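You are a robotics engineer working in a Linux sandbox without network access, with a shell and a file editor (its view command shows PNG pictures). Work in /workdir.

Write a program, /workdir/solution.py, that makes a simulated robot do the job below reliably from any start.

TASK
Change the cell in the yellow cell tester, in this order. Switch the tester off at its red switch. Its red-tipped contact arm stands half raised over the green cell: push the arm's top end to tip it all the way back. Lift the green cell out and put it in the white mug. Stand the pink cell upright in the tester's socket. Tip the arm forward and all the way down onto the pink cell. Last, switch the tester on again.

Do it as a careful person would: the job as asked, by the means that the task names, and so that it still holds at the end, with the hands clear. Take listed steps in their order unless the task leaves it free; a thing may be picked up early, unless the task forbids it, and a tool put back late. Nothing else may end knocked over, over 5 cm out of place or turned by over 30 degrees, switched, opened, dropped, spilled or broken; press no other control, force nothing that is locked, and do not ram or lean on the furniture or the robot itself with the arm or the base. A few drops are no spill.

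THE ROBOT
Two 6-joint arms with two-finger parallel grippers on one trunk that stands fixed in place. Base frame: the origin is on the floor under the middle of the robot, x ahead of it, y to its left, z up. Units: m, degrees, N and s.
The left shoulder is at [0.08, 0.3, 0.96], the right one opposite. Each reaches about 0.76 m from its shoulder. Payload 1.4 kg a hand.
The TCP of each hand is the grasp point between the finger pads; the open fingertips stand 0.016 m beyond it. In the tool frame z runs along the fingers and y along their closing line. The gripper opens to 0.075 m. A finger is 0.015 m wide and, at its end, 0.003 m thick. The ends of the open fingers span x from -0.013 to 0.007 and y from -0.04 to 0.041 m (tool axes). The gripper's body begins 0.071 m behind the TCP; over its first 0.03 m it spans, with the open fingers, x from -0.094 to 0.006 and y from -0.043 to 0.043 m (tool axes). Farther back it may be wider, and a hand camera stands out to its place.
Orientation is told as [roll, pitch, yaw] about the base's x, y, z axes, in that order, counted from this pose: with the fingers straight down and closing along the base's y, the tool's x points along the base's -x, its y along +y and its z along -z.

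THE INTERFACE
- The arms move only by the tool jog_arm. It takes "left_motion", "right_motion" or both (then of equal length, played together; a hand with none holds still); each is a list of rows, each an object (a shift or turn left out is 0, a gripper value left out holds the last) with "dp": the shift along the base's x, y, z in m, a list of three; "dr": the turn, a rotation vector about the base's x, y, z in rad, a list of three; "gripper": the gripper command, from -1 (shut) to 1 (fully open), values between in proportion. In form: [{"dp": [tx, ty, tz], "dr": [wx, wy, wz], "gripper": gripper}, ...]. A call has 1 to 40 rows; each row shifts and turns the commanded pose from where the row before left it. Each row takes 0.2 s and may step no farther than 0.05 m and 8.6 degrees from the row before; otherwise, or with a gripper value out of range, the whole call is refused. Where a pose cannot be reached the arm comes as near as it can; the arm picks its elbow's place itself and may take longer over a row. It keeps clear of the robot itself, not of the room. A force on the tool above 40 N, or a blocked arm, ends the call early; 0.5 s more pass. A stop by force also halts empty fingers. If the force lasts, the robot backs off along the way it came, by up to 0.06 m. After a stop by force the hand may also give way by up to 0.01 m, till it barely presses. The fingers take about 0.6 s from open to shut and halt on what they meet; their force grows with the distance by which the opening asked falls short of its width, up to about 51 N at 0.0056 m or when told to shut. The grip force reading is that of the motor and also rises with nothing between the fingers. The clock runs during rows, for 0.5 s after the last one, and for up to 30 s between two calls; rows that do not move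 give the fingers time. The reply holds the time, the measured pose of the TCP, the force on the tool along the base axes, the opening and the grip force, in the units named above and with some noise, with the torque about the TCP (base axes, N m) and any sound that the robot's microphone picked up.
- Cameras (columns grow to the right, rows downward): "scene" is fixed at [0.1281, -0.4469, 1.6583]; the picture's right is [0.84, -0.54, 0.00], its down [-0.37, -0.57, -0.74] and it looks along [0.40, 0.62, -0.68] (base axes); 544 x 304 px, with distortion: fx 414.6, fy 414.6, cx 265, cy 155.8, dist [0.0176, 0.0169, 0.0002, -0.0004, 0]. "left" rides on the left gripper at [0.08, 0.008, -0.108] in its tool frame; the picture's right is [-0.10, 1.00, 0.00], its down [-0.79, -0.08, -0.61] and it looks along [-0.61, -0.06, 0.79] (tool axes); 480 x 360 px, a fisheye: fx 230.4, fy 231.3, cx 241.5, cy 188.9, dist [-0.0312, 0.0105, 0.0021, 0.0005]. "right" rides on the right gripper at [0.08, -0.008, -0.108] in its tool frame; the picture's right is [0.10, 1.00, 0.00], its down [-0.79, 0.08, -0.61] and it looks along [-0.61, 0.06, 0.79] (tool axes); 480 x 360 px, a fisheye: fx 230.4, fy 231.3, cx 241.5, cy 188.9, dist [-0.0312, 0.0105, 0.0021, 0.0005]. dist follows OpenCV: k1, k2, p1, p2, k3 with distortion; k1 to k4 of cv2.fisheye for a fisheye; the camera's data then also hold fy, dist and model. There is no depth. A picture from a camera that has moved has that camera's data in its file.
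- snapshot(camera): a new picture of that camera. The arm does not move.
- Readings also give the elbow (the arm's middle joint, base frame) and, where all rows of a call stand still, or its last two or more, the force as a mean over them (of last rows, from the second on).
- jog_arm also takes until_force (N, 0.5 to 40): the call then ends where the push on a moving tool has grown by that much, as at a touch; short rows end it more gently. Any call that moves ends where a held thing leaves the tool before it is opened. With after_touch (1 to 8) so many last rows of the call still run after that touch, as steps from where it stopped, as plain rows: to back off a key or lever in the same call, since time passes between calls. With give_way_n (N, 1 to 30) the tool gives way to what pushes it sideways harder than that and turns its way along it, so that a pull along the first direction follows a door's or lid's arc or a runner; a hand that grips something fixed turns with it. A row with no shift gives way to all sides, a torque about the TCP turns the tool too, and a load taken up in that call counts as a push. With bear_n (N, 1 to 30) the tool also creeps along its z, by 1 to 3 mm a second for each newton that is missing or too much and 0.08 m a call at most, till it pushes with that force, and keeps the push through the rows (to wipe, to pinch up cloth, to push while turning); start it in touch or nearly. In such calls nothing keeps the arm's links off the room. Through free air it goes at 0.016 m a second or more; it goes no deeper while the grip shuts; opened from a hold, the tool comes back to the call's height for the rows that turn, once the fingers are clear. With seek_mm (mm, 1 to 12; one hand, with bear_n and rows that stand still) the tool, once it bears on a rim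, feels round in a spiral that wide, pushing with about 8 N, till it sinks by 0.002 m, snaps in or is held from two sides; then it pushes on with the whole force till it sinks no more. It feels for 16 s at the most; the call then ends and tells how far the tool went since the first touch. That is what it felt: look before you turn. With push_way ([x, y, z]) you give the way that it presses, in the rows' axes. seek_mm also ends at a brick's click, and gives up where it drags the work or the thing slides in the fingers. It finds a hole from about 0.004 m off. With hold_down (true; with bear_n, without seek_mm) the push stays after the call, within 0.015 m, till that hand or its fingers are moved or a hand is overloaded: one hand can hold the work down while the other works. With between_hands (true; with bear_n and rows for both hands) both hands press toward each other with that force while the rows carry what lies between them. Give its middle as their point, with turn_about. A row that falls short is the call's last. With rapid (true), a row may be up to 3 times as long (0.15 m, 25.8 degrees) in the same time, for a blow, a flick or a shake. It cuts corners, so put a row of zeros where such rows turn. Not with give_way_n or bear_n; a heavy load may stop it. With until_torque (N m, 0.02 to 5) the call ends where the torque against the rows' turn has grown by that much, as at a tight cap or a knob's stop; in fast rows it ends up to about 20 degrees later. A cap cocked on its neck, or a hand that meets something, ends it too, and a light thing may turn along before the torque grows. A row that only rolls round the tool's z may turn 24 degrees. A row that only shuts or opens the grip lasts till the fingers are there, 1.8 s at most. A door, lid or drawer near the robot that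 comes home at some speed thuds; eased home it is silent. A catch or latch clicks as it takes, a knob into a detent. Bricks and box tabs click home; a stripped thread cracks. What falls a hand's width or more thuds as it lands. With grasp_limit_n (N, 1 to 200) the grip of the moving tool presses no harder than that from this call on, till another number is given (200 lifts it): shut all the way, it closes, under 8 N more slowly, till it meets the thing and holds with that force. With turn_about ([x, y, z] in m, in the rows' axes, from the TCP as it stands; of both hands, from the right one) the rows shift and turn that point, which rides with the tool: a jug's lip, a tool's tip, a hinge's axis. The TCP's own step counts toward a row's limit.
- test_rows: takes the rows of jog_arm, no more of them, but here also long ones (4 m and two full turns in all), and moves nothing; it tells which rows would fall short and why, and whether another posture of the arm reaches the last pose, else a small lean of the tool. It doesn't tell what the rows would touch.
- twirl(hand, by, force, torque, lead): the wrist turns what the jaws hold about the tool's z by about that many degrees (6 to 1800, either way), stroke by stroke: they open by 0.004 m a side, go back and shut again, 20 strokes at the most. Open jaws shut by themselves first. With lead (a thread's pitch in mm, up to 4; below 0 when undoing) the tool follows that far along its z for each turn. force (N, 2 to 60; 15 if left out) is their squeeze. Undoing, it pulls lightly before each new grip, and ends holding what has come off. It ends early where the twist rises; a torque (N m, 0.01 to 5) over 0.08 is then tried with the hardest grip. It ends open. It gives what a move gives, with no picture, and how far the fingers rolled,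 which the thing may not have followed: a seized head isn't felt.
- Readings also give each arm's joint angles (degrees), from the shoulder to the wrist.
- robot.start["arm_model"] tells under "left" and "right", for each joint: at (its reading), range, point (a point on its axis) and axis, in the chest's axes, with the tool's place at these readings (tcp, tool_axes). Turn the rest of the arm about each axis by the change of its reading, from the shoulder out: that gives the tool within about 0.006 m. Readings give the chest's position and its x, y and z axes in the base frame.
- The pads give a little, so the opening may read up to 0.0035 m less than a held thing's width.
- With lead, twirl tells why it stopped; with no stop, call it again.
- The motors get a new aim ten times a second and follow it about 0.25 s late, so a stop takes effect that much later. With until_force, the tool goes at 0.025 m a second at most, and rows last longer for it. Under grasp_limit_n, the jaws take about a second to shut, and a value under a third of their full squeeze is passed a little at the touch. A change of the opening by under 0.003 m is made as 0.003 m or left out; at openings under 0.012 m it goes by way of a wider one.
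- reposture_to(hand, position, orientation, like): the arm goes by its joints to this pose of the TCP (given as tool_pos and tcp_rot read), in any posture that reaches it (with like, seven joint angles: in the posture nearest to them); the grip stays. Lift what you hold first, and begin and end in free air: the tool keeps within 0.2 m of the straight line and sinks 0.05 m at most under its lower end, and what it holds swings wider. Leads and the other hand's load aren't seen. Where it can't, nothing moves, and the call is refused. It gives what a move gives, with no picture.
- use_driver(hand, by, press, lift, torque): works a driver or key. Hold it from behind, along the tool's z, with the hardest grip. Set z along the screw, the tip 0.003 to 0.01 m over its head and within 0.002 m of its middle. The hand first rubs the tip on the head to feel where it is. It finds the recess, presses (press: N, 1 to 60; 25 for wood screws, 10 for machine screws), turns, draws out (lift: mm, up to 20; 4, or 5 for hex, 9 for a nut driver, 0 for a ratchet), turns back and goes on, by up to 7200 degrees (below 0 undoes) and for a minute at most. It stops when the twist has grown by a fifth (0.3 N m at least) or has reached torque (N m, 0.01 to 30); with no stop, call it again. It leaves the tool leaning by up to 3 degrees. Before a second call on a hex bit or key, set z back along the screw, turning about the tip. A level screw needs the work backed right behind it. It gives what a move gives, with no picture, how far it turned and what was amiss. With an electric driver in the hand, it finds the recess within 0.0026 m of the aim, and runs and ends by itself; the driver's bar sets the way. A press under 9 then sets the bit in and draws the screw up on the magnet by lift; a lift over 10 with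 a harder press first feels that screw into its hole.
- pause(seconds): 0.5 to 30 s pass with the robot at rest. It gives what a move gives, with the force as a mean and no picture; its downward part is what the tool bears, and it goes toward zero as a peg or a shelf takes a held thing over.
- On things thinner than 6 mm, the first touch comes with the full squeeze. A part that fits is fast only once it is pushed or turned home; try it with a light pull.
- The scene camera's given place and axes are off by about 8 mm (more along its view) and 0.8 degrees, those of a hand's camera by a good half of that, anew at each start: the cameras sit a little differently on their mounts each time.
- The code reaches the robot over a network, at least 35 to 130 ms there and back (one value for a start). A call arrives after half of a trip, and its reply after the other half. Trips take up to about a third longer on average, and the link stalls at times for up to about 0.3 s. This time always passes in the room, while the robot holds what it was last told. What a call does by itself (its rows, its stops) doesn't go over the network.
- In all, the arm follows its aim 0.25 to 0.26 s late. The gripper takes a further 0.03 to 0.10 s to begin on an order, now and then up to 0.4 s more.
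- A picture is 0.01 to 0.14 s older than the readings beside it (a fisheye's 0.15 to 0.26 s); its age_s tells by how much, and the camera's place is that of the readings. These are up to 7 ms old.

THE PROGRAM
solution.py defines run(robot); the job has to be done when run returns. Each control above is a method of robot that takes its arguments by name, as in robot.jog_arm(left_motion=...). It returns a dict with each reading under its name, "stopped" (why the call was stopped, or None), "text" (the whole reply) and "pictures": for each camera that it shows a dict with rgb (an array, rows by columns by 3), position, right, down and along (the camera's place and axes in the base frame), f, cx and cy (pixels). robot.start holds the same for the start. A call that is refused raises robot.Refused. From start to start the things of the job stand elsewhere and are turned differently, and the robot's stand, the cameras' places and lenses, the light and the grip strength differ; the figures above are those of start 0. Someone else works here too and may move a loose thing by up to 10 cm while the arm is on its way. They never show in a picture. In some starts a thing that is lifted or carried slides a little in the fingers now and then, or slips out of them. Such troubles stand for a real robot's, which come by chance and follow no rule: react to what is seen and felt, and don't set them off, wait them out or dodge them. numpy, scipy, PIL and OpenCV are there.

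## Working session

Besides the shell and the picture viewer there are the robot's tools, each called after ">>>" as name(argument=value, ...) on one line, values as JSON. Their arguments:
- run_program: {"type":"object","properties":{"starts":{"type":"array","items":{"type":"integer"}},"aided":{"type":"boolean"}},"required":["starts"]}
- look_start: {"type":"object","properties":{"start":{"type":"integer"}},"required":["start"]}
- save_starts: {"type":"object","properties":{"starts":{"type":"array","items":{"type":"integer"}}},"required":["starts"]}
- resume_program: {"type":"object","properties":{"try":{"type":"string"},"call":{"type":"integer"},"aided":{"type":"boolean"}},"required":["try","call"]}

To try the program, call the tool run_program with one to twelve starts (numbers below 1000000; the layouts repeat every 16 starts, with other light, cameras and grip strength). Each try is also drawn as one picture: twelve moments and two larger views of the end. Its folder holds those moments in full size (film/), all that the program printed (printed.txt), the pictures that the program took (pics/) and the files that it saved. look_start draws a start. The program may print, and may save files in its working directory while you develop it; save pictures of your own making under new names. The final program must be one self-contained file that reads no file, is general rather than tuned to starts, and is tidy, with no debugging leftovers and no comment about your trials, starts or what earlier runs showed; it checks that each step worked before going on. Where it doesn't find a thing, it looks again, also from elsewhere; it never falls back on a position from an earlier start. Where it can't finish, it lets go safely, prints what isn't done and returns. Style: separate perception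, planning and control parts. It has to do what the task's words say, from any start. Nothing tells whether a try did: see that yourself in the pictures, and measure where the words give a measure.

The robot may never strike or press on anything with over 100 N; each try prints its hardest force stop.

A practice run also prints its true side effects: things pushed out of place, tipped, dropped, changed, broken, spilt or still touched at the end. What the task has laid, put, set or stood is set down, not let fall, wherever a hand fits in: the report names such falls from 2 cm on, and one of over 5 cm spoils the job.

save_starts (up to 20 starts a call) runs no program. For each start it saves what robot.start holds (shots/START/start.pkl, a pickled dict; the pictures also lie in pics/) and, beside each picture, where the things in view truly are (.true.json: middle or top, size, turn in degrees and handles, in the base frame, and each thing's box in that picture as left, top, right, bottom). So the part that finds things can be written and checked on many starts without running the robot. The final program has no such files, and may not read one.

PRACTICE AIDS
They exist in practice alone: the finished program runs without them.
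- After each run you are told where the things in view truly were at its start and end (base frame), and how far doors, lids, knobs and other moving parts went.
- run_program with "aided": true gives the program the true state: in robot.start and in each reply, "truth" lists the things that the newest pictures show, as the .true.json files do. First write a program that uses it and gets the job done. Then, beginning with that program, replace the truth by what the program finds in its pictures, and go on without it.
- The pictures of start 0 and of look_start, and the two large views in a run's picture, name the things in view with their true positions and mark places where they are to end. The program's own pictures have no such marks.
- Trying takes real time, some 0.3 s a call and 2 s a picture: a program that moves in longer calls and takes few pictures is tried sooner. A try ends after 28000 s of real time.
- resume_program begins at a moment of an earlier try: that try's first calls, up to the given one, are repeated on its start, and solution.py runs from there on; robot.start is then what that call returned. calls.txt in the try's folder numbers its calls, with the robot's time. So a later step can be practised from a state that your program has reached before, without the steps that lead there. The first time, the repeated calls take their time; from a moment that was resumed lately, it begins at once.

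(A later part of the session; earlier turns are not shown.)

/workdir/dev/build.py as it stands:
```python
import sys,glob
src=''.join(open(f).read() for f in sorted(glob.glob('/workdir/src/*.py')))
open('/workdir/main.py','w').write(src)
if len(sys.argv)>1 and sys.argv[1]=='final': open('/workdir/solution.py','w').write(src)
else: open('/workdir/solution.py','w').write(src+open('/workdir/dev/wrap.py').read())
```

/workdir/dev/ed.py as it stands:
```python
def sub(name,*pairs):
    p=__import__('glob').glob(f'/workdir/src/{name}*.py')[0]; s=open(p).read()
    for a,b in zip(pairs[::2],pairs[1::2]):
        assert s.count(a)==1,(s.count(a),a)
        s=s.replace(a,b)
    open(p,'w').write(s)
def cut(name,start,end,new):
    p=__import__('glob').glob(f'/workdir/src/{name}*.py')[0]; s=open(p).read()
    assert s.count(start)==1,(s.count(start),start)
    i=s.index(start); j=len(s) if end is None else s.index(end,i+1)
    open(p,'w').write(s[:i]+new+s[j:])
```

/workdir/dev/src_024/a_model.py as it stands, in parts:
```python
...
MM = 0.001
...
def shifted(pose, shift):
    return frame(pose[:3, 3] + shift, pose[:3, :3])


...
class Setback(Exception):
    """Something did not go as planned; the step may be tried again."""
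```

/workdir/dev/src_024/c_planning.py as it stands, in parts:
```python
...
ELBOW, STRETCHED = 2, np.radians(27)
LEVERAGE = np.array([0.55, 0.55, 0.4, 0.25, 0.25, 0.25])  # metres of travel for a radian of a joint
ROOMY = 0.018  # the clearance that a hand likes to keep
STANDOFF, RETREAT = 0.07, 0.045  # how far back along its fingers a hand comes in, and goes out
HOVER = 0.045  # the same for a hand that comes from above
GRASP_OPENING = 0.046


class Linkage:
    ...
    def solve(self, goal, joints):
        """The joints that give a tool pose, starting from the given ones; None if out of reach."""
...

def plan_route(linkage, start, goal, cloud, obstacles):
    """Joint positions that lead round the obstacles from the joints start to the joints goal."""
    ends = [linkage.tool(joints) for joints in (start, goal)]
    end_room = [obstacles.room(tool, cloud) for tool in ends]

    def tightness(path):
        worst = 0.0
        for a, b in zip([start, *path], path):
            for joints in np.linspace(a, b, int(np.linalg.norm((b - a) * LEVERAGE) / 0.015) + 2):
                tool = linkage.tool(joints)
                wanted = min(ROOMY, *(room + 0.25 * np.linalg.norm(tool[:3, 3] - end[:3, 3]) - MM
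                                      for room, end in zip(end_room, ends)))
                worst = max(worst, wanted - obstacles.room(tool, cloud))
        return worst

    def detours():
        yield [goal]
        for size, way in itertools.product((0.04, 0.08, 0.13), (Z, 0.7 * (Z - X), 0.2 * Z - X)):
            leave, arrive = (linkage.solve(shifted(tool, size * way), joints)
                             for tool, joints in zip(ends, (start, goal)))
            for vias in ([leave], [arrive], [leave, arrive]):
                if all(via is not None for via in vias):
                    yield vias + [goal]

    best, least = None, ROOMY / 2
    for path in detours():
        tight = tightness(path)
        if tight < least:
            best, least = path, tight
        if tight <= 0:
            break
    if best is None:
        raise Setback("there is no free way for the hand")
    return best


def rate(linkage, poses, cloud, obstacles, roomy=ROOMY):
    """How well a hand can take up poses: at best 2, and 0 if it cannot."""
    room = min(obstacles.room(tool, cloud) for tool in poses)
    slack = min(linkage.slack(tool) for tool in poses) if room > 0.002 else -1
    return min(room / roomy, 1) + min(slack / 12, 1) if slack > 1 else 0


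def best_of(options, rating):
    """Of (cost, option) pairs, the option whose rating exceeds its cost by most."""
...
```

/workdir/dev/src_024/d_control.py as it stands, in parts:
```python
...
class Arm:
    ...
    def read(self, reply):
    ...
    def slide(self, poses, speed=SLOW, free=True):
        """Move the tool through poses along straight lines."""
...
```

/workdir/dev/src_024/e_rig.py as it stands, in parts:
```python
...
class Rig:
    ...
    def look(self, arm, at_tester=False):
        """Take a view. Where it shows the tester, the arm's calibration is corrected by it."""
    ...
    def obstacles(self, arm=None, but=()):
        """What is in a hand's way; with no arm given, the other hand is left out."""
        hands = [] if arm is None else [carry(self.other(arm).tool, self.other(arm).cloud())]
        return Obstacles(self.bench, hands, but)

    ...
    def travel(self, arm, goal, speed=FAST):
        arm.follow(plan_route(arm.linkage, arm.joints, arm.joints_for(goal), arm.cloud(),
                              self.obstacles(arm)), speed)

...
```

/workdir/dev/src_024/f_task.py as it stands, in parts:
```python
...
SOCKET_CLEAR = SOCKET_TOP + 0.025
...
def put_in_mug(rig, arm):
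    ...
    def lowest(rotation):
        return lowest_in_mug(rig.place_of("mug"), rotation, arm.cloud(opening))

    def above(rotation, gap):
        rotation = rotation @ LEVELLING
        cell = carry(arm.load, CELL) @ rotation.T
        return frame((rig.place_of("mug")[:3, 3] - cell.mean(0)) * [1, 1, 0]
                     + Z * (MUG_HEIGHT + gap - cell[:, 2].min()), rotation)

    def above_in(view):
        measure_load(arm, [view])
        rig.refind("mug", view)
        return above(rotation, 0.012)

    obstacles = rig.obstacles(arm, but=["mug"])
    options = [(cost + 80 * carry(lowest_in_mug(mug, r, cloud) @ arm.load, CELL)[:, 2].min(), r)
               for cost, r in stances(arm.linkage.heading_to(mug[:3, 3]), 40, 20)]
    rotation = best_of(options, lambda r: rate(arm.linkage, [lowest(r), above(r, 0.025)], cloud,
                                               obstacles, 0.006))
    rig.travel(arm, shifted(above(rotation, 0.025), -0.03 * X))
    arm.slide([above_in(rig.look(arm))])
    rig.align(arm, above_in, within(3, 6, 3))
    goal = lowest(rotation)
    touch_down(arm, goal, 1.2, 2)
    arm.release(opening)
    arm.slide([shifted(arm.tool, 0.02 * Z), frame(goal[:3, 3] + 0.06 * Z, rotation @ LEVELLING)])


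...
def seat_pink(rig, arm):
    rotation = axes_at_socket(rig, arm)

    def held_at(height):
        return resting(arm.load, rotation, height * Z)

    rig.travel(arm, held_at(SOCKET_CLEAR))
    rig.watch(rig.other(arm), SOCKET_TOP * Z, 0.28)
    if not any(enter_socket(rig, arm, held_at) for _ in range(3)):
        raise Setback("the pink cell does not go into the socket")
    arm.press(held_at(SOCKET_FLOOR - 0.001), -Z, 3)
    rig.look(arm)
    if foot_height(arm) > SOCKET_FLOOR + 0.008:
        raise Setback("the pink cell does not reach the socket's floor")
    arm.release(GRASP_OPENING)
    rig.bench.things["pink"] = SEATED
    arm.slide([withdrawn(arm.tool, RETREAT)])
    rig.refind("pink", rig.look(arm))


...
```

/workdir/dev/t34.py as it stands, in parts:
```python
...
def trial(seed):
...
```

```bash
cd /workdir && cat > /tmp/e.py <<'E'
exec(open('dev/ed.py').read())
sub('c_','''ROOMY = 0.018  # the clearance that a hand likes to keep
''','''ROOMY, WIDE = 0.018, 0.04  # the clearance that a hand likes to keep at work, and on its way
''','''HOVER = 0.045  # the same for a hand that comes from above
''','''HOVER = 0.045  # the same for a hand that comes from above
STAGING = 0.025 * Z - 0.03 * X  # a long carry may end well off, so it is aimed high and short
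''')
cut('c_','def plan_route','def rate(','''def plan_route(linkage, start, goal, cloud, obstacles):
    """Joint positions that lead round the obstacles from the joints start to the joints goal."""
    ends = [linkage.tool(joints) for joints in (start, goal)]
    end_room = [obstacles.room(tool, cloud) - MM for tool in ends]

    def tightness(path):
        """By how much a path misses a roomy and a wide berth; both taper toward its ends."""
        worst = np.zeros(2)
        for a, b in zip([start, *path], path):
            for joints in np.linspace(a, b, int(np.linalg.norm((b - a) * LEVERAGE) / 0.015) + 2):
                tool = linkage.tool(joints)
                tapered = [room + np.linalg.norm(tool[:3, 3] - end[:3, 3]) * np.array([0.25, 0.4])
                           for room, end in zip(end_room, ends)]
                wanted = np.min([(ROOMY, WIDE), *tapered], 0)
                worst = np.maximum(worst, wanted - obstacles.room(tool, cloud))
        return worst

    def detours():
        yield [goal]
        for size, way in itertools.product((0.04, 0.08, 0.13), (Z, 0.7 * (Z - X), 0.2 * Z - X)):
            leave, arrive = (linkage.solve(shifted(tool, size * way), joints)
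                             for tool, joints in zip(ends, (start, goal)))
            for vias in ([leave], [arrive], [leave, arrive]):
                if all(via is not None and via[ELBOW] > STRETCHED for via in vias):
                    yield vias + [goal]

    best, least = None, np.inf
    for path in detours():
        roomy, wide = tightness(path)
        if roomy < ROOMY / 2 and 3 * roomy + wide < least:
            best, least = path, 3 * roomy + wide
        if least < 0.004:
            break
    if best is None:
        raise Setback("there is no free way for the hand")
    return best


''')
sub('f_','''    rotation = best_of(options, lambda r: rate(arm.linkage, [lowest(r), above(r, 0.025)], cloud,
                                               obstacles, 0.006))
    rig.travel(arm, shifted(above(rotation, 0.025), -0.03 * X))
''','''    rotation = best_of(options, lambda r: rate(arm.linkage, [lowest(r), above(r, 0.025)], cloud,
                                               obstacles, 0.006))
    rig.travel(arm, shifted(above(rotation, 0.025), STAGING))
''','''    rig.travel(arm, held_at(SOCKET_CLEAR))
''','''    rig.travel(arm, shifted(held_at(SOCKET_CLEAR), STAGING))
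    rig.look(arm, at_tester=True)
    arm.slide([held_at(SOCKET_CLEAR)])
''')
E
python3 /tmp/e.py && python3 dev/build.py && cat > dev/t47.py <<'E'
exec(open('/workdir/dev/t34.py').read().split("if __name__")[0])
import time,traceback
_pr=plan_route
def plan_route(linkage,start,goal,cloud,obstacles):
    t=time.time(); p=_pr(linkage,start,goal,cloud,obstacles); t=time.time()-t
    pts=[linkage.tool(j) for a,b in zip([start,*p],p) for j in np.linspace(a,b,25)]
    e0,e1=pts[0][:3,3],pts[-1][:3,3]
    rooms=[(obstacles.room(T,cloud),min(np.linalg.norm(T[:3,3]-e0),np.linalg.norm(T[:3,3]-e1))) for T in pts]
    mid=min([r for r,d in rooms if d>.05],default=np.nan)
    who=[f.name for f in traceback.extract_stack()][-4:-2]
    print(f"  {who} vias {len(p)-1} {t:.1f}s ends {rooms[0][0]*1e3:.0f} {rooms[-1][0]*1e3:.0f} mid {mid*1e3:.0f}",[(linkage.tool(j)[:3,3]*1e3).round().tolist() for j in [start,*p]])
    return p
for seed in map(int,sys.argv[1:]): print(seed,trial(seed))
E
python3 dev/t47.py 0 4
```

```text
  ['switch_off', 'push'] vias 0 0.0s ends 138 50 mid 71 [[-190.0, 280.0, 220.0], [-118.0, 56.0, 131.0]]
  ['trial', 'park'] vias 1 0.1s ends 26 138 mid 65 [[-114.0, 52.0, 100.0], [-114.0, 52.0, 140.0], [-190.0, 280.0, 220.0]]
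  ['tip_contact_back', 'push'] vias 0 0.0s ends 107 50 mid 57 [[-190.0, -220.0, 220.0], [-97.0, -17.0, 171.0]]
  ['trial', 'park'] vias 0 0.0s ends 50 107 mid 65 [[-20.0, -12.0, 195.0], [-190.0, -220.0, 220.0]]
  ['lift_green', 'take_standing'] vias 0 0.0s ends 107 38 mid 56 [[-190.0, -220.0, 220.0], [-57.0, -5.0, 144.0]]
  ['move_green', 'put_in_mug'] vias 1 0.7s ends 21 50 mid 39 [[-0.0, -0.0, 149.0], [-91.0, -0.0, 240.0], [-88.0, -190.0, 201.0]]
  ['look_down', 'look_from'] vias 1 0.1s ends 18 34 mid nan [[-55.0, -189.0, 131.0], [5.0, -218.0, 191.0], [5.0, -218.0, 151.0]]
  ['trial', 'park'] vias 0 0.0s ends 34 107 mid 55 [[5.0, -218.0, 151.0], [-190.0, -220.0, 220.0]]
  ['lift_pink', 'take_standing'] vias 1 0.1s ends 107 38 mid 53 [[-190.0, -220.0, 220.0], [-180.0, 69.0, 126.0], [-180.0, 69.0, 86.0]]
  ['move_pink', 'seat_pink'] vias 1 0.3s ends 30 26 mid 46 [[-137.0, 106.0, 76.0], [-137.0, 106.0, 156.0], [-30.0, -0.0, 170.0]]
  ['watch', 'look_from'] vias 0 0.0s ends 138 28 mid 76 [[-190.0, 280.0, 220.0], [-101.0, 87.0, 212.0]]
  ['trial', 'park'] vias 0 0.0s ends 35 138 mid 89 [[-101.0, 87.0, 212.0], [-190.0, 280.0, 220.0]]
  ['trial', 'park'] vias 1 0.1s ends 21 107 mid 52 [[-33.0, -16.0, 122.0], [-61.0, -16.0, 150.0], [-190.0, -220.0, 220.0]]
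  ['lower_contact', 'draw_contact_forward'] vias 0 0.0s ends 107 56 mid 69 [[-190.0, -220.0, 220.0], [-25.0, -0.0, 203.0]]
  ['lower_contact', 'push'] vias 0 0.0s ends 19 46 mid nan [[-53.0, -0.0, 177.0], [-61.0, -16.0, 209.0]]
  ['trial', 'park'] vias 1 0.0s ends 25 107 mid 65 [[-67.0, -11.0, 163.0], [-67.0, -11.0, 203.0], [-190.0, -220.0, 220.0]]
  ['switch_on', 'push'] vias 0 0.0s ends 138 61 mid 58 [[-190.0, 280.0, 220.0], [-164.0, 59.0, 82.0]]
  ['trial', 'park'] vias 1 0.1s ends 27 138 mid 62 [[-132.0, 54.0, 81.0], [-132.0, 54.0, 121.0], [-190.0, 280.0, 220.0]]
0 None
  ['switch_off', 'push'] vias 0 0.0s ends 182 60 mid 82 [[-240.0, 180.0, 220.0], [-119.0, 51.0, 131.0]]
  ['trial', 'park'] vias 0 0.0s ends 26 182 mid 57 [[-115.0, 48.0, 100.0], [-240.0, 180.0, 220.0]]
  ['tip_contact_back', 'push'] vias 0 0.0s ends 182 49 mid 64 [[-240.0, 180.0, 220.0], [-97.0, 14.0, 172.0]]
  ['trial', 'park'] vias 0 0.0s ends 50 185 mid 72 [[-20.0, 10.0, 195.0], [-240.0, 180.0, 220.0]]
  ['lift_green', 'take_standing'] vias 1 0.1s ends 203 28 mid 46 [[-240.0, -320.0, 220.0], [-68.0, -13.0, 156.0], [-68.0, -13.0, 116.0]]
  ['move_green', 'put_in_mug'] vias 1 0.7s ends 21 50 mid 32 [[-0.0, -0.0, 149.0], [-131.0, -127.0, 292.0], [-40.0, -127.0, 201.0]]
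  ['look_down', 'look_from'] vias 1 0.0s ends 33 49 mid nan [[-4.0, -125.0, 142.0], [-4.0, -125.0, 182.0], [14.0, -158.0, 165.0]]
  ['trial', 'park'] vias 0 0.0s ends 49 203 mid 62 [[14.0, -158.0, 165.0], [-240.0, -320.0, 220.0]]
  ['lift_pink', 'take_standing'] vias 0 0.0s ends 177 40 mid 66 [[-240.0, 180.0, 220.0], [-87.0, 192.0, 81.0]]
  ['move_pink', 'seat_pink'] vias 2 0.3s ends 18 26 mid 37 [[-27.0, 187.0, 76.0], [-83.0, 187.0, 132.0], [-86.0, 0.0, 226.0], [-30.0, 0.0, 170.0]]
  ['watch', 'look_from'] vias 0 0.0s ends 203 49 mid 97 [[-240.0, -320.0, 220.0], [-107.0, -109.0, 201.0]]
  ['trial', 'park'] vias 0 0.0s ends 20 177 mid 50 [[-37.0, 14.0, 118.0], [-240.0, 180.0, 220.0]]
  ['trial', 'park'] vias 0 0.0s ends 89 203 mid 101 [[-107.0, -109.0, 201.0], [-240.0, -320.0, 220.0]]
  ['lower_contact', 'draw_contact_forward'] vias 0 0.0s ends 179 58 mid 68 [[-240.0, 180.0, 220.0], [-28.0, 0.0, 190.0]]
  ['lower_contact', 'push'] vias 1 0.0s ends 18 47 mid nan [[-55.0, 0.0, 168.0], [-55.0, 0.0, 208.0], [-61.0, 13.0, 209.0]]
  ['trial', 'park'] vias 0 0.0s ends 25 185 mid 45 [[-67.0, 9.0, 163.0], [-240.0, 180.0, 220.0]]
  ['switch_on', 'push'] vias 0 0.0s ends 185 62 mid 85 [[-240.0, 180.0, 220.0], [-166.0, 53.0, 82.0]]
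  ['trial', 'park'] vias 0 0.0s ends 28 187 mid 58 [[-132.0, 50.0, 81.0], [-240.0, 180.0, 220.0]]
4 None
```

```bash
cd /workdir && (time (OMP_NUM_THREADS=1 python3 dev/t34.py 0 60 & OMP_NUM_THREADS=1 python3 dev/t34.py 60 120; wait)) 2>&1 | cut -c1-250
```

```text
Still running in the background as job /tmp/bash_jobs.1000/c3e8b12d049a (pid 7964).
```

```bash
cat /tmp/bash_jobs.1000/c3e8b12d049a/stdout; cd /workdir; cat src/b_perception.py
```

```text
79 (0.68, 0.07) blue [-35.9 200.1] pink[-29.6  95. ] ['move_pink', 'get_hold_of', 'lift_pink'] no hand can get there

real	11m15.249s
user	18m55.580s
sys	1m11.067s

# ---------------------------------------------------------------------------------- perception

GAMMA = 1.8  # outlines are located in roughly linear light, where blur does not shift them
ANY_EDGE = np.zeros(3)
EDGE_TINT = {  # RGB weights under which a thing is brighter than what surrounds it
    "yellow": np.array([0.5, 0.5, -1]), "black": -np.ones(3) / 3, "white": np.ones(3) / 3,
    "red": X - Y, "pink": X - Y, "green": Y - X}
HUES = {  # hue, its tolerance, least saturation
    "yellow": (44, 14, 0.58), "red": (4, 14, 0.55), "pink": (337, 18, 0.3),
    "green": (150, 24, 0.45), "blue": (228, 16, 0.62), "cyan": (180, 25, 0.15),
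    "greenish": (150, 30, 0.2), "mat": (208, 16, 0.2)}
WORKSPACE = np.array([(-0.25, -0.4), (0.15, 0.5)])  # where things are looked for

Part = namedtuple("Part", "points tint convex", defaults=(None, True))
Part.__doc__ = "A solid in a picture. Without a tint it only hides what lies behind it."
Fit = namedtuple("Fit", "values agreeing share")
Fit.__doc__ = "What a fit has found, and the number and share of outline points that agree."
NO_FIT = Fit(None, 0, 0)


def worth(fit):
    return fit.agreeing * fit.share ** 2


class View:
    """A picture of a hand's fisheye camera, and the place that it is believed to be taken from."""

    def __init__(self, picture):
        rgb = picture["rgb"].astype(np.float32)
        self.light = 255 * (rgb / 255) ** GAMMA
        self.focal = np.array([picture["f"], picture["fy"]])
        self.centre = np.array([picture["cx"], picture["cy"]])
        self.lens = np.r_[picture["dist"][::-1], 1]
        self.pose = frame(picture["position"],
                          squared_up(np.c_[picture["right"], picture["down"], picture["along"]]))
        height, width = rgb.shape[:2]
        rows, columns = np.mgrid[:height, :width]
        self.hidden = np.ones((height, width), np.uint8)
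        off_axis = np.hypot(columns - self.centre[0], rows - self.centre[1]) / self.focal[0]
        self.hidden[3:-3, 3:-3] = off_axis[3:-3, 3:-3] > 1.0
        gripper_grey = rgb[-50:-10, width // 2 - 50:width // 2 + 50].mean((0, 1)) + 2
        balanced = rgb * (gripper_grey.mean() / gripper_grey) / 255
        self.hsv = cv2.cvtColor(cv2.GaussianBlur(balanced, (0, 0), 0.7), cv2.COLOR_RGB2HSV)

    def local(self, points):
        return (points - self.pose[:3, 3]) @ self.pose[:3, :3]

    def project(self, points):
        p = self.local(points)
        radius = np.hypot(p[..., 0], p[..., 1]) + 1e-12
        angle = np.arctan2(radius, p[..., 2])
        scale = angle * np.polyval(self.lens, angle ** 2) / radius
        return p[..., :2] * scale[..., None] * self.focal + self.centre

    def ray(self, pixels):
        flat = (np.asarray(pixels, float) - self.centre) / self.focal
        angle = bent = np.linalg.norm(flat, axis=-1, keepdims=True)
        for _ in range(5):
            angle = bent / np.polyval(self.lens, angle ** 2)
        return np.concatenate([unit(flat) * np.sin(angle), np.cos(angle)], -1) @ self.pose[:3, :3].T

    def likeness(self, colour):
        """How much each pixel looks like a colour, from 0 to 1."""
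        hue, saturation, value = np.moveaxis(self.hsv, -1, 0)
        if colour == "mug":
            return np.clip((0.32 - saturation) / 0.08, 0, 1) * np.clip((value - 0.25) / 0.08, 0, 1)
        middle, tolerance, least = HUES[colour]
        off = np.abs((hue - middle + 180) % 360 - 180)
        return (np.clip((tolerance - off) / 6 + 0.5, 0, 1) * np.clip((value - 0.08) / 0.06, 0, 1)
                * np.clip((saturation - least) / 0.12 + 0.5, 0, 1))

    def only(self, colour):
        """The same view, white where it shows a colour and black elsewhere."""
        view = copy.copy(self)
        view.light = cv2.GaussianBlur(np.dstack([60 * self.likeness(colour)] * 3), (0, 0), 0.8)
        return view

    def outline(self, part):
        """The corners of a part's outline (as indices), and the pixels along each of its sides."""
        p = self.local(part.points)
        axis = unit(p.mean(0))
        across = unit(np.cross(axis, [0.01, 1, 0.02]))
        flat = np.c_[p @ across, p @ np.cross(axis, across)] / np.maximum(p @ axis, 1e-3)[:, None]
        flat = flat.astype(np.float32)
        if part.convex:
            corners = cv2.convexHull(flat, returnPoints=False).ravel()
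        else:
            corners = np.arange(len(p))[::1 if cv2.contourArea(flat, True) > 0 else -1]
        start, end = part.points[corners], part.points[np.roll(corners, -1)]
        along = np.linspace(0, 1, 9)[:, None]
        return corners, self.project(start[:, None] + along * (end - start)[:, None])

    def cover(self, part, mask, margin=2):
        """Paint a part into a mask."""
        if (self.local(part.points)[:, 2] > 0).any():
            polygon = np.round(self.outline(part)[1].reshape(-1, 2)).astype(np.int32)
            cv2.fillPoly(mask, [polygon], 1)
            if margin:
                cv2.polylines(mask, [polygon], True, 1, 2 * margin)
        return mask

    def behind(self, parts):
        """The same view, in which these parts hide what they cover."""
        view = copy.copy(self)
        view.hidden = self.hidden.copy()
        for part in parts:
            view.cover(part, view.hidden)
        return view


def look_up(image, pixels):
    index = np.clip(np.round(pixels).astype(int), 0, np.array(image.shape[1::-1]) - 1)
    return image[index[..., 1], index[..., 0]]


class Edges:
    """Points on the visible outlines of parts (listed front to back), each matched with an edge."""

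    def __init__(self, view, parts, reach, spacing=3.5):
        self.view = view
        hidden, samples, first = view.hidden.copy(), [np.zeros((0, 6))], 0
        for part in parts:
            if part.tint is not None:
                samples.append(self._sample(part, hidden, spacing) + [first, first, 0, 0, 0, 0])
            view.cover(part, hidden)
            first += len(part.points)
        samples = np.vstack(samples)
        self.start, self.end = samples[:, :2].T.astype(int)
        self.along, tints = samples[:, 2:3], samples[:, 3:]
        pixels = self._pixels(parts)
        tangent = unit(self._pixels(parts, 0.01) - pixels)
        self.normal = np.c_[tangent[:, 1], -tangent[:, 0]]
        offset, self.weight = self._search(pixels, tangent, tints, reach)
        self.found = pixels + offset[:, None] * self.normal
        points = np.vstack([part.points for part in parts])[self.start]
        depth = np.linalg.norm(view.local(points), axis=1)
        self.leeway = np.maximum(1, 0.5 * MM * view.focal[0] / depth)  # pixels

    def _sample(self, part, hidden, spacing):
        corners, sides = self.view.outline(part)
        steps = np.diff(sides, axis=1)
        length = np.r_[0, np.cumsum(np.linalg.norm(steps, axis=2))]
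        place = np.interp(np.arange(spacing / 2, length[-1], spacing), length,
                          np.arange(len(length)) / steps.shape[1])
        side = np.minimum(place.astype(int), len(corners) - 1)
        start, end, along = corners[side], np.roll(corners, -1)[side], (place - side)[:, None]
        pixels = self.view.project(part.points[start] * (1 - along) + part.points[end] * along)
        keep = look_up(hidden, pixels) == 0
        sharp = (unit(steps[:, 0]) * np.roll(unit(steps[:, -1]), 1, 0)).sum(1) < 0.8
        if part.convex and sharp.any():
            keep &= np.linalg.norm(pixels[:, None] - sides[sharp, 0], axis=2).min(1) > 2
        return np.c_[start, end, along, np.tile(part.tint, (len(side), 1))][keep]

    def _pixels(self, parts, ahead=0.0):
        points, along = np.vstack([part.points for part in parts]), self.along + ahead
        return self.view.project(points[self.start] * (1 - along) + points[self.end] * along)

    def _search(self, pixels, tangent, tints, reach):
        if not len(pixels):
            return np.zeros(0), np.zeros(0)
        offsets = np.arange(-reach - 1.5, reach + 1.6, 0.5)
        line = pixels[:, None] + offsets[:, None] * self.normal[:, None]
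        profile = np.mean([cv2.remap(self.view.light, (line + s * tangent[:, None]).astype("f4"),
                                     None, cv2.INTER_LINEAR) for s in (-1.3, 0, 1.3)], axis=0)
        drop = (profile[:, :-4] + profile[:, 1:-3] - profile[:, 3:-1] - profile[:, 4:]) / 3
        drop = np.where(tints.any(1)[:, None], np.einsum("nsc,nc->ns", drop, tints),
                        np.linalg.norm(drop, axis=2) / np.sqrt(3))
        before, here, after, offsets = drop[:, :-2], drop[:, 1:-1], drop[:, 2:], offsets[3:-3]
        merit = (here >= before) * (here > after) * here * np.exp(-0.8 * (offsets / reach) ** 2)
        best = np.arange(len(pixels)), merit.argmax(1)
        bend = np.minimum(before[best] - 2 * here[best] + after[best], -1e-6)
        grain = 0.25 * np.sqrt(profile.mean((1, 2)) + 4)
        weight = np.clip(here[best] / grain - 1, 0, 2) / 2 * (merit[best] > 0)
        offset = offsets[best[1]] + 0.25 * (before[best] - after[best]) / bend
        return np.where(weight > 0, offset, 0), weight

    def misfit(self, parts):
        return ((self._pixels(parts) - self.found) * self.normal).sum(1)


def fit_outlines(views, shape, spread, reaches=(6, 4, 3, 2, 2), start=None):
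    """The values (about 0, within spread) for which shape(values) best matches the views' edges."""
    stiffness = np.asarray(spread, float) ** -2
    values = np.zeros(len(spread)) if start is None else np.array(start, float)
    for reach in reaches:
        edges = [Edges(view, shape(values), reach) for view in views]
        weight = np.concatenate([e.weight for e in edges])
        misfit, *probed = [np.concatenate([e.misfit(parts) for e in edges]) for parts in
                           map(shape, np.vstack([values, values + 1e-5 * np.eye(len(values))]))]
        slope = (np.array(probed) - misfit) / 1e-5
        step = np.zeros(len(values))
        for scale in (reach / 2, reach / 3, reach / 4, reach / 4):
            pull = slope * weight / (1 + ((misfit + step @ slope) / scale) ** 2) ** 2
            step = -np.linalg.solve(pull @ slope.T + np.diag(stiffness),
                                    pull @ misfit + stiffness * values)
        values = values + step
    leeway = np.concatenate([e.leeway for e in edges])
    agreeing = int(((weight > 0) & (np.abs(misfit + step @ slope) < leeway)).sum())
    return Fit(values, agreeing, agreeing / max(len(weight), 1))


def moved(parts, pose):
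    return [part._replace(points=carry(pose, part.points)) for part in parts]


def hand_parts(tool, opening):
    """The solids of a hand, for hiding what lies behind them."""
    fingers = [Part(f, None, False) for f in both_fingers(FINGER_OUTLINE, opening)]
    return moved(fingers + [Part(PALM)], tool)


def tester_parts(bench, contact):
    yellow, black = EDGE_TINT["yellow"], EDGE_TINT["black"]
    seated = [Part(drum(CELL_RADIUS, (SOCKET_TOP, SOCKET_FLOOR + CELL_LENGTH)), EDGE_TINT[colour])
              for colour, foot in bench.things.items() if is_seated(foot)]
    return [Part(LEVER.at(bench.lever)), Part(LABEL, -yellow), Part(DISPLAY, -yellow),
            Part(WEDGE, yellow), Part(CONTACT.at(contact), EDGE_TINT["red"]), *seated,
            Part(COLLAR, black), Part(POST, black), Part(CASE, yellow)]


def fit_mount(views, told):
    """The camera's true place on its hand, from the outlines of the open fingers."""
    fingers = [Part(f, ANY_EDGE, False) for f in both_fingers(FINGER_OUTLINE, WIDE_OPEN)]
    for view in views:
        view.pose = told
        view.cover(Part(PALM), view.hidden, margin=24)

    def shape(twist):
        return moved(fingers, told @ inverse(nudged(told, twist)))

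    spread, best = np.array([0.004, 0.004, 0.008]), Fit(np.zeros(6), 0, 0)
    starts = box(*[np.arange(-3, 4) * 0.005] * 2, np.arange(-3, 4) * 0.009)
    for start in sorted(starts, key=lambda s: np.linalg.norm(s / spread)):
        fit = fit_outlines(views, shape, np.r_[spread, [0.004] * 3], (8, 6, 4, 3, 2, 2),
                           np.r_[start, 0, 0, 0])
        best = max(best, fit, key=worth)
        if best.share > 0.84:
            break
    return nudged(told, best.values), best.share > 0.72


def fit_hand(view, tool, bench, spread=(0.004, 0.02), reaches=(7, 5, 3, 2, 2)):
    """The true pose of a hand that is believed to be at tool, from its view of the tester."""
    def shape(values):
        return moved(tester_parts(bench, bench.contact + values[6]),
                     tool @ inverse(nudged(tool, values[:6])))

    fit = fit_outlines([view], shape, np.r_[np.repeat(spread, 3), 2.0], reaches)
    return fit._replace(values=nudged(tool, fit.values[:6]))


def track_tester(view, tool, bench):
    """As fit_hand, but with ever wider tries till one fits well. None if none does."""
    best, believed = fit_hand(view, tool, bench), view.pose
    for x, y in itertools.product((0, 0.009, -0.009, 0.018, -0.018), (0, 0.009, -0.009)):
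        if best.share > 0.8:
            break
        guess = tool @ frame((x, y, 0))
        view.pose = guess @ inverse(tool) @ believed
        fit = fit_hand(view, guess, bench, (0.008, 0.025), (14, 10, 7, 5, 3, 2, 2))
        best = max(best, fit, key=worth)
    view.pose = believed
    return best if best.share > 0.65 and worth(best) > 30 else None


def search_tester(view, tool, bench):
    """As fit_hand, but wherever the tester stands in the view. None if it is not there."""
    yellow = ((view.likeness("yellow") > 0.5) & (view.hidden == 0)).astype(np.uint8)
    yellow = cv2.morphologyEx(yellow, cv2.MORPH_CLOSE, np.ones((5, 5), np.uint8))
    contours = cv2.findContours(yellow, cv2.RETR_EXTERNAL, cv2.CHAIN_APPROX_SIMPLE)[0]
    believed, mount, best = view.pose, inverse(tool) @ view.pose, NO_FIT
    middle = np.vstack([WEDGE, CASE]).mean(0)
    for contour in sorted(contours, key=cv2.contourArea, reverse=True)[:3]:
        blob = cv2.fillConvexPoly(np.zeros_like(yellow), cv2.convexHull(contour), 1) > view.hidden
        if blob.sum() < 400:
            break
        for heading in (0, -8, 8, -18, 18, -30, 30):
            view.pose = frame(rotation=turn(Z * np.radians(heading))) @ believed
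            sight = view.ray(np.argwhere(blob).mean(0)[::-1])
            view.pose[:3, 3] = middle - 0.3 * sight
            for _ in range(4):
                model = view.cover(Part(np.vstack([WEDGE, CASE])), np.zeros_like(yellow), 0)
                seen = np.argwhere(model > view.hidden)
                if len(seen):
                    line = middle - view.pose[:3, 3]
                    swing = turn_onto(view.ray(seen.mean(0)[::-1]), sight)
                    view.pose[:3, 3] = middle - swing @ line * np.sqrt(len(seen) / blob.sum())
            fit = fit_hand(view, view.pose @ inverse(mount), bench, (0.03, 0.08),
                           (10, 8, 6, 5, 4, 3, 2, 2))
            best = max(best, fit, key=worth)
            if best.share > 0.8:
                break
        if best.share > 0.8:
            break
    view.pose = believed
    return best if best.agreeing >= 60 and best.share >= 0.55 else None


def colour_share(view, likeness, points):
    """For each row of points, the mean likeness at the visible ones and how many those are."""
    pixels = view.project(points)
    visible = look_up(view.hidden, pixels) == 0
    return ((look_up(likeness, pixels) * visible).sum(-1) / np.maximum(visible.sum(-1), 1),
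            visible.mean(-1))


def search_upright(view, colour, radius, height, spots, in_sight):
    """The spot where an upright cylinder stands out most by its colour, and by how much."""
    likeness = view.likeness(colour)
    side = unit(np.cross(spots - view.pose[:3, 3], Z))[:, None]
    ahead = np.cross(Z, side)
    gap = 0.004 + 0.1 * radius

    def score(pattern):
        x, y, z = np.hsplit(pattern, 3)
        return colour_share(view, likeness, spots[:, None] + x * side + y * ahead + z * Z)

    levels = np.linspace(0.05, 0.9, 6) * height
    inside, visible = score(np.vstack([box(np.array([-0.6, 0, 0.6]) * radius, [0], levels),
                                       [(0, -radius, 0.08 * height)]]))
    outside, _ = score(np.vstack([box((-radius - gap, radius + gap), [0], levels),
                                  box((-radius / 2, 0, radius / 2), [radius], [height + gap]),
                                  box((-radius / 2, 0, radius / 2), [-radius], [-gap])]))
    merit = (inside - outside) * np.minimum(visible / in_sight, 1)
    return spots[merit.argmax()], merit.max()


def fit_solid(views, colour, placed, spread, hiding=(), start=None):
    """Fit the solid placed(values): first to the patch of its colour, then closely to any edge."""
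    def shape(tint):
        return lambda values: [*hiding, Part(placed(values), tint)]

    rough = fit_outlines([view.only(colour) for view in views], shape(EDGE_TINT["white"]), spread,
                         (7, 5, 3), start)
    fine = fit_outlines(views, shape(ANY_EDGE), spread, (1.5, 1.5), rough.values)
    return fine._replace(share=min(fine.share, 0.5 + rough.share))


def find_upright(view, colour, near=None):
    """The fit of the pose in which the mug or a cell stands on the bench, or None."""
    solid, pitch = (MUG, 0.008) if colour == "mug" else (CELL_WRAP, 0.004)

    def fit_at(spot):
        in_front = np.linalg.norm(view.pose[:2, 3]) < np.linalg.norm(view.pose[:2, 3] - spot[:2])
        fit = fit_solid([view], colour, lambda shift: solid + spot + shift, (0.008, 0.008, 0.002),
                        [Part(np.vstack([WEDGE, CASE]))] * int(in_front))
        return fit._replace(values=frame(spot + fit.values))

    if near is None:
        spots = box(*[np.arange(low, high, pitch) for low, high in WORKSPACE.T], [0])
    else:
        near = near[:3, 3] * [1, 1, 0]
        spots = near + box(*[np.arange(-0.024, 0.025, pitch / 2)] * 2, [0])
    spot, merit = search_upright(view, colour, solid[:, 0].max(), solid[:, 2].max(), spots,
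                                 0.7 if near is None else 0.3)
    if merit < (0.5 if near is None else 0.25):
        return None
    fit = max(map(fit_at, [spot] if near is None else [spot, near]), key=worth)
    return fit if fit.share > 0.65 and fit.agreeing > 12 else None


def find_lying(view, colour, near=None):
    """The fit of the pose in which a fallen cell lies on the bench or on the tester, or None."""
    patches = ((view.likeness(colour) > 0.5) & (view.hidden == 0)).astype(np.uint8)
    _, _, stats, centres = cv2.connectedComponentsWithStats(patches)
    camera, best = view.pose[:3, 3], NO_FIT
    supports = ((0, *WORKSPACE), (CASE_TOP, CASE.min(0)[:2], CASE.max(0)[:2]))
    headings = range(0, 180, 30) if near is None else [heading_of(near)]
    for centre, (level, low, high) in itertools.product(centres[1:][stats[1:, -1] > 50], supports):
        sight = view.ray(centre)
        middle = camera + sight * (level + CELL_RADIUS - camera[2]) / min(sight[2], -1e-3)
        if (middle[:2] < low).any() or (middle[:2] > high).any():
            continue
        for heading in headings:
            def foot(values):
                return lying(middle + values[:3], heading + np.degrees(values[3]))

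            fit = fit_solid([view], colour, lambda v: carry(foot(v), CELL_WRAP),
                            (0.01, 0.01, 0.002 if near is None else 0.008, 0.3))
            best = max(best, fit._replace(values=foot(fit.values)), key=worth)
    return best if best.share > 0.7 and best.agreeing > 12 else None


def slide_seen(view, colour, foot):
    """About how far a cell has slid toward its foot, from where its colour ends; 0 if hardly."""
    slides = MM * np.arange(-12, 31)
    toward = CELL_RADIUS * unit(carry(inverse(foot), view.pose[:3, 3]) * [1, 1, 0])
    heights = (MM * np.r_[7, 5, 3, -1, -3, -5] - slides[:, None])[..., None] * Z
    probes = carry(foot, [turn(side * Z) @ toward + heights for side in (-0.5, 0, 0.5)])
    colours = look_up(view.likeness(colour), view.project(probes)).max(0)
    slide = slides[np.argmax(colours @ [1, 1, 1, -1, -1, -1] - 20 * abs(slides))]
    return slide if abs(slide) > 0.002 else 0.0


def fit_held(views, colour, tool, load):
    """The pose in the tool frame of a cell's foot, which was at load but may have slid; or None."""
    slide = -slide_seen(views[0], colour, tool @ load) * load[:3, 2]

    def foot(values):
        return frame(values[:3], turn(np.r_[values[3:], 0])) @ shifted(load, slide)

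    best = NO_FIT
    for swing, back in itertools.product((0, 0.2, -0.2, 0.4, -0.4), (0, 1)[:1 + slide.any()]):
        fit = fit_solid(views, colour, lambda values: carry(tool @ foot(values), CELL_WRAP),
                        (0.006, 0.0015, 0.006, 0.03, 0.15), start=np.r_[-back * slide, 0, swing])
        best = max(best, fit, key=worth)
        if best.share > 0.88:
            break
    return foot(best.values) if best.share > 0.65 and best.agreeing > 20 else None


def polarised(view, colour, tool, load):
    """The true foot of a held cell that is seen end on: only its bottom has its colour."""
    ends = [load, load @ END_FOR_END]
    near, far = sorted(ends, key=lambda end: view.local((tool @ end)[:3, 3])[2])
    face = carry(tool @ near, drum(0.004, [0]))
    return near if colour_share(view, view.likeness(colour), face)[0] > 0.6 else far


def socket_holds(view, colour):
    """Whether a cell of that colour stands in the socket; None if the place is hidden."""
    points = box((-0.003, 0.003), (-0.003, 0.003), np.linspace(0.08, 0.105, 6))
    share, visible = colour_share(view, view.likeness(colour), points)
    return bool(share > 0.4) if visible > 0.3 else None


def mug_holds(view, mug, colour):
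    """Whether a view from above shows a cell of that colour inside the mug."""
    mouth = Part(carry(mug, drum(MUG_RADIUS - MUG_WALL, [MUG_HEIGHT])))
    inside = view.cover(mouth, np.zeros_like(view.hidden), 0) > view.hidden
    return view.likeness(colour)[inside].sum() > 40


def find_thing(views, name, may_lie):
    """The best fit of the pose of a loose thing's foot, wherever the views show it; or None."""
    if name in ("green", "pink") and any(socket_holds(view, name) for view in views):
        return Fit(SEATED, np.inf, 1)

    def merit(fit):
        axis = carry(fit.values, np.linspace(0.1, 0.9, 9)[:, None] * CELL_LENGTH * Z)
        return worth(fit) * sum(np.prod(colour_share(v, v.likeness(name), axis)) for v in views)

    fits = [find(view, name) for view in views for find in (find_upright, find_lying)[:1 + may_lie]]
    return max(filter(None, fits), key=merit, default=None)


def bare_spots(views):
    """The spots on the front strip of the bench round which the views show nothing but its mat."""
    spots = box((-0.125, -0.1), np.arange(-0.36, 0.37, 0.04), [0])
    patches = spots[:, None] + np.vstack([drum(radius, [0], 20) for radius in (0.008, 0.02, 0.032)])
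    bare = [np.prod(colour_share(view, view.likeness("mat"), patches), 0) for view in views]
    return spots[np.max(bare, 0) > 0.95]


def find_angle(views, part):
    """The angle at which a red hinged part stands, or None."""
    angles = np.arange(part.low - 2, part.high + 3, 2.0)
    strip = box(np.linspace(0.3, 0.95, 9) * part.shape[:, 0].min(), (-0.003, 0.003), [0])
    points = np.array([carry(part.pose(angle), strip) for angle in angles])
    shares, visible = np.swapaxes([colour_share(v, v.likeness("red"), points) for v in views], 0, 1)
    redness = (shares * visible).sum(0) / np.maximum(visible.sum(0), 0.6)

    def shape(values):
        return [Part(part.at(values[0]), EDGE_TINT["red"])]

    best = max((fit_outlines(views, shape, [360.0], (4, 3, 2, 2), [angle]) for angle in
                angles[redness > max(0.55, redness.max() - 0.25)]), key=worth, default=NO_FIT)
    return float(np.clip(best.values[0], part.low, part.high)) if best.agreeing > 8 else None


def display_is_lit(view):
    """Whether the tester's display shows figures; None if it is hidden."""
    points = carry(PANEL, MM * box(np.linspace(26, 40, 12), np.linspace(-50, 4, 40), [0.5]))
    bright = (view.likeness("cyan") * (view.hsv[..., 2] > 0.4)).astype(np.float32)
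    share, visible = colour_share(view, bright, points)
    return share > 0.08 if visible > 0.6 else None
```

>>> run_program(starts=[44036,52044,53045,54046,55047,56048,57049,58050,59051,60052,61053,62054])

```text
start 44036: the program ran to its end; ended at 297 s after 148 calls; force stops 0; side effects: none; picture: runs/025_start44036/film.png
truly, at the start (base frame, m): cell tester power switch middle [0.556, 0.011, 0.914], turned to 44.0 degrees (shut 0.0, open 44.0); cell tester contact arm middle [0.644, -0.03, 1.004], turned to 44.9 degrees (shut 0.0, open 100.0); lithium cell middle [0.63, -0.03, 0.943], turned 0.0 degrees; blank mug middle [0.615, -0.178, 0.907], turned 0.0 degrees; lithium cell middle [0.512, 0.211, 0.893], turned 141.0 degrees; cell tester socket top [0.63, -0.03, 0.91], turned -90.0 degrees; memory stick middle [0.556, -0.249, 0.864], turned -80.0 degrees; memory stick middle [0.537, -0.185, 0.864], turned -74.0 degrees; lithium cell middle [0.55, 0.16, 0.893], turned 0.0 degrees; unprogrammed circuit board middle [0.56, 0.48, 0.866], turned -83.0 degrees; brass nozzle middle [0.54, -0.5, 0.869], turned 0.0 degrees; file dock start button middle [0.674, -0.284, 0.9], slid to -0.0 (shut 0.0, open 0.004); cell charger power switch middle [0.687, 0.244, 0.905], turned to -0.0 degrees (shut 0.0, open 44.0); programming jig start button middle [0.679, 0.41, 0.9], slid to -0.0 (shut 0.0, open 0.004); pasted circuit board middle [0.56, 0.58, 0.866], turned -90.0 degrees; ball bearing middle [0.54, -0.6, 0.865], turned 0.0 degrees
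truly, at the end (base frame, m): cell tester power switch middle [0.557, 0.011, 0.914], turned to 44.0 degrees (shut 0.0, open 44.0); cell tester contact arm middle [0.635, -0.03, 0.982], turned to 0.3 degrees (shut 0.0, open 100.0); lithium cell middle [0.614, -0.16, 0.897], turned 8.0 degrees; blank mug middle [0.615, -0.178, 0.907], turned 0.0 degrees; lithium cell middle [0.631, -0.032, 0.943], turned 122.0 degrees; cell tester socket top [0.631, -0.03, 0.91], turned -90.0 degrees; lithium cell middle [0.55, 0.16, 0.893], turned 0.0 degrees; memory stick middle [0.537, -0.185, 0.864], turned -74.0 degrees; memory stick middle [0.556, -0.249, 0.864], turned -80.0 degrees; cell charger power switch middle [0.687, 0.244, 0.905], turned to -0.0 degrees (shut 0.0, open 44.0); file dock start button middle [0.674, -0.284, 0.9], slid to -0.0 (shut 0.0, open 0.004); unprogrammed circuit board middle [0.56, 0.48, 0.866], turned -83.0 degrees; programming jig start button middle [0.679, 0.41, 0.9], slid to -0.0 (shut 0.0, open 0.004); cell tester middle [0.608, -0.03, 0.918], turned -90.0 degrees; brass nozzle middle [0.54, -0.5, 0.869], turned 0.0 degrees; cell charger middle [0.757, 0.2, 0.918], turned -90.0 degrees
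truly, parts that move: cell tester power switch turns from 0 (shut) to 44 (open) degrees: 44 at the start, -0 to 44 on the way, 44 at the end; cell tester contact arm turns from 0 (shut) to 100 (open) degrees: 44.9 at the start, 0.1 to 100 on the way, 0.3 at the end; file dock start button slides from 0 (shut) to 4 (open) mm: -0 at the start, -0 to -0 on the way, -0 at the end; cell charger power switch turns from 0 (shut) to 44 (open) degrees: -0 at the start, -0 to -0 on the way, -0 at the end; programming jig start button slides from 0 (shut) to 4 (open) mm: -0 at the start, -0 to -0 on the way, -0 at the end; electronics bench second drawer slides from 0 (shut) to 340 (open) mm: 0 at the start, 0 to 0 on the way, 0 at the end; cell charger right contact arm turns from 0 (shut) to 100 (open) degrees: 100 at the start, 100 to 100 on the way, 100 at the end; cell charger left contact arm turns from 0 (shut) to 100 (open) degrees: 100 at the start, 100 to 100 on the way, 100 at the end

start 52044: the program ran to its end; ended at 297 s after 144 calls; force stops 0; side effects: none; picture: runs/025_start52044/film.png
truly, at the start (base frame, m): cell tester power switch middle [0.556, 0.011, 0.914], turned to 44.0 degrees (shut 0.0, open 44.0); cell tester contact arm middle [0.644, -0.03, 1.004], turned to 44.9 degrees (shut 0.0, open 100.0); lithium cell middle [0.63, -0.03, 0.943], turned 0.0 degrees; blank mug middle [0.615, -0.178, 0.907], turned 0.0 degrees; lithium cell middle [0.54, 0.244, 0.893], turned 36.0 degrees; cell tester socket top [0.63, -0.03, 0.91], turned -90.0 degrees; memory stick middle [0.556, -0.249, 0.864], turned -80.0 degrees; memory stick middle [0.537, -0.185, 0.864], turned -74.0 degrees; lithium cell middle [0.55, 0.16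, 0.893], turned 0.0 degrees; unprogrammed circuit board middle [0.56, 0.48, 0.866], turned -83.0 degrees; brass nozzle middle [0.54, -0.5, 0.869], turned 0.0 degrees; file dock start button middle [0.674, -0.284, 0.9], slid to -0.0 (shut 0.0, open 0.004); cell charger power switch middle [0.687, 0.244, 0.905], turned to -0.0 degrees (shut 0.0, open 44.0); pasted circuit board middle [0.56, 0.58, 0.866], turned -90.0 degrees; ball bearing middle [0.54, -0.6, 0.865], turned 0.0 degrees; cell tester middle [0.607, -0.03, 0.918], turned -90.0 degrees
truly, at the end (base frame, m): cell tester power switch middle [0.556, 0.011, 0.914], turned to 44.0 degrees (shut 0.0, open 44.0); cell tester contact arm middle [0.635, -0.03, 0.982], turned to 0.3 degrees (shut 0.0, open 100.0); blank mug middle [0.615, -0.178, 0.907], turned 0.0 degrees; lithium cell middle [0.632, -0.03, 0.943], turned 13.0 degrees; cell tester socket top [0.63, -0.03, 0.91], turned -90.0 degrees; lithium cell middle [0.55, 0.16, 0.893], turned 0.0 degrees; memory stick middle [0.556, -0.249, 0.864], turned -80.0 degrees; memory stick middle [0.537, -0.185, 0.864], turned -74.0 degrees; file dock start button middle [0.674, -0.284, 0.9], slid to -0.0 (shut 0.0, open 0.004); cell charger power switch middle [0.687, 0.244, 0.905], turned to -0.0 degrees (shut 0.0, open 44.0); brass nozzle middle [0.54, -0.5, 0.869], turned 0.0 degrees; cell tester middle [0.607, -0.03, 0.918], turned -90.0 degrees; programming jig start button middle [0.679, 0.41, 0.9], slid to -0.0 (shut 0.0, open 0.004); unprogrammed circuit board middle [0.56, 0.48, 0.866], turned -83.0 degrees; cell charger middle [0.757, 0.2, 0.918], turned -90.0 degrees; cell charger left contact arm middle [0.828, 0.245, 1.014], turned to 100.0 degrees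 (shut 0.0, open 100.0)
truly, parts that move: cell tester power switch turns from 0 (shut) to 44 (open) degrees: 44 at the start, 0 to 44 on the way, 44 at the end; cell tester contact arm turns from 0 (shut) to 100 (open) degrees: 44.9 at the start, 0.1 to 100 on the way, 0.3 at the end; file dock start button slides from 0 (shut) to 4 (open) mm: -0 at the start, -0 to -0 on the way, -0 at the end; cell charger power switch turns from 0 (shut) to 44 (open) degrees: -0 at the start, -0 to -0 on the way, -0 at the end; programming jig start button slides from 0 (shut) to 4 (open) mm: -0 at the start, -0 to -0 on the way, -0 at the end; electronics bench second drawer slides from 0 (shut) to 340 (open) mm: 0 at the start, 0 to 0 on the way, 0 at the end; cell charger right contact arm turns from 0 (shut) to 100 (open) degrees: 100 at the start, 100 to 100 on the way, 100 at the end; cell charger left contact arm turns from 0 (shut) to 100 (open) degrees: 100 at the start, 100 to 100 on the way, 100 at the end

start 53045: the program ran to its end; ended at 292 s after 147 calls; force stops 0; side effects: none; picture: runs/025_start53045/film.png
truly, at the start (base frame, m): cell tester power switch middle [0.556, 0.011, 0.914], turned to 44.0 degrees (shut 0.0, open 44.0); cell tester contact arm middle [0.644, -0.03, 1.004], turned to 44.9 degrees (shut 0.0, open 100.0); lithium cell middle [0.63, -0.03, 0.943], turned 0.0 degrees; blank mug middle [0.615, -0.178, 0.907], turned 0.0 degrees; lithium cell middle [0.596, 0.26, 0.893], turned 113.0 degrees; cell tester socket top [0.63, -0.03, 0.91], turned -90.0 degrees; memory stick middle [0.556, -0.249, 0.864], turned -80.0 degrees; memory stick middle [0.537, -0.185, 0.864], turned -74.0 degrees; lithium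 cell middle [0.55, 0.16, 0.893], turned 0.0 degrees; unprogrammed circuit board middle [0.56, 0.48, 0.866], turned -83.0 degrees; brass nozzle middle [0.54, -0.5, 0.869], turned 0.0 degrees; file dock start button middle [0.674, -0.284, 0.9], slid to -0.0 (shut 0.0, open 0.004); cell charger power switch middle [0.687, 0.244, 0.905], turned to -0.0 degrees (shut 0.0, open 44.0); programming jig start button middle [0.679, 0.41, 0.9], slid to -0.0 (shut 0.0, open 0.004); pasted circuit board middle [0.56, 0.58, 0.866], turned -90.0 degrees; ball bearing middle [0.54, -0.6, 0.865], turned 0.0 degrees
truly, at the end (base frame, m): cell tester power switch middle [0.557, 0.012, 0.914], turned to 44.0 degrees (shut 0.0, open 44.0); cell tester contact arm middle [0.636, -0.03, 0.982], turned to 0.3 degrees (shut 0.0, open 100.0); lithium cell middle [0.623, -0.157, 0.896], turned -5.0 degrees; blank mug middle [0.615, -0.178, 0.907], turned 0.0 degrees; lithium cell middle [0.63, -0.03, 0.943], turned 86.0 degrees; cell tester socket top [0.631, -0.03, 0.91], turned -91.0 degrees; lithium cell middle [0.55, 0.16, 0.893], turned 0.0 degrees; memory stick middle [0.556, -0.249, 0.864], turned -80.0 degrees; memory stick middle [0.537, -0.185, 0.864], turned -74.0 degrees; cell charger power switch middle [0.687, 0.244, 0.905], turned to -0.0 degrees (shut 0.0, open 44.0); file dock start button middle [0.674, -0.284, 0.9], slid to -0.0 (shut 0.0, open 0.004); unprogrammed circuit board middle [0.56, 0.48, 0.866], turned -83.0 degrees; programming jig start button middle [0.679, 0.41, 0.9], slid to -0.0 (shut 0.0, open 0.004); brass nozzle middle [0.54, -0.5, 0.869], turned 0.0 degrees; cell tester middle [0.608, -0.03, 0.918], turned -91.0 degrees; cell charger middle [0.757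, 0.2, 0.918], turned -90.0 degrees
truly, parts that move: cell tester power switch turns from 0 (shut) to 44 (open) degrees: 44 at the start, 0 to 44 on the way, 44 at the end; cell tester contact arm turns from 0 (shut) to 100 (open) degrees: 44.9 at the start, 0.1 to 100 on the way, 0.3 at the end; file dock start button slides from 0 (shut) to 4 (open) mm: -0 at the start, -0 to -0 on the way, -0 at the end; cell charger power switch turns from 0 (shut) to 44 (open) degrees: -0 at the start, -0 to -0 on the way, -0 at the end; programming jig start button slides from 0 (shut) to 4 (open) mm: -0 at the start, -0 to -0 on the way, -0 at the end; electronics bench second drawer slides from 0 (shut) to 340 (open) mm: 0 at the start, 0 to 0 on the way, 0 at the end; cell charger right contact arm turns from 0 (shut) to 100 (open) degrees: 100 at the start, 100 to 100 on the way, 100 at the end; cell charger left contact arm turns from 0 (shut) to 100 (open) degrees: 100 at the start, 100 to 100 on the way, 100 at the end

start 54046: the program ran to its end; ended at 309 s after 168 calls; force stops 0; side effects: none; picture: runs/025_start54046/film.png
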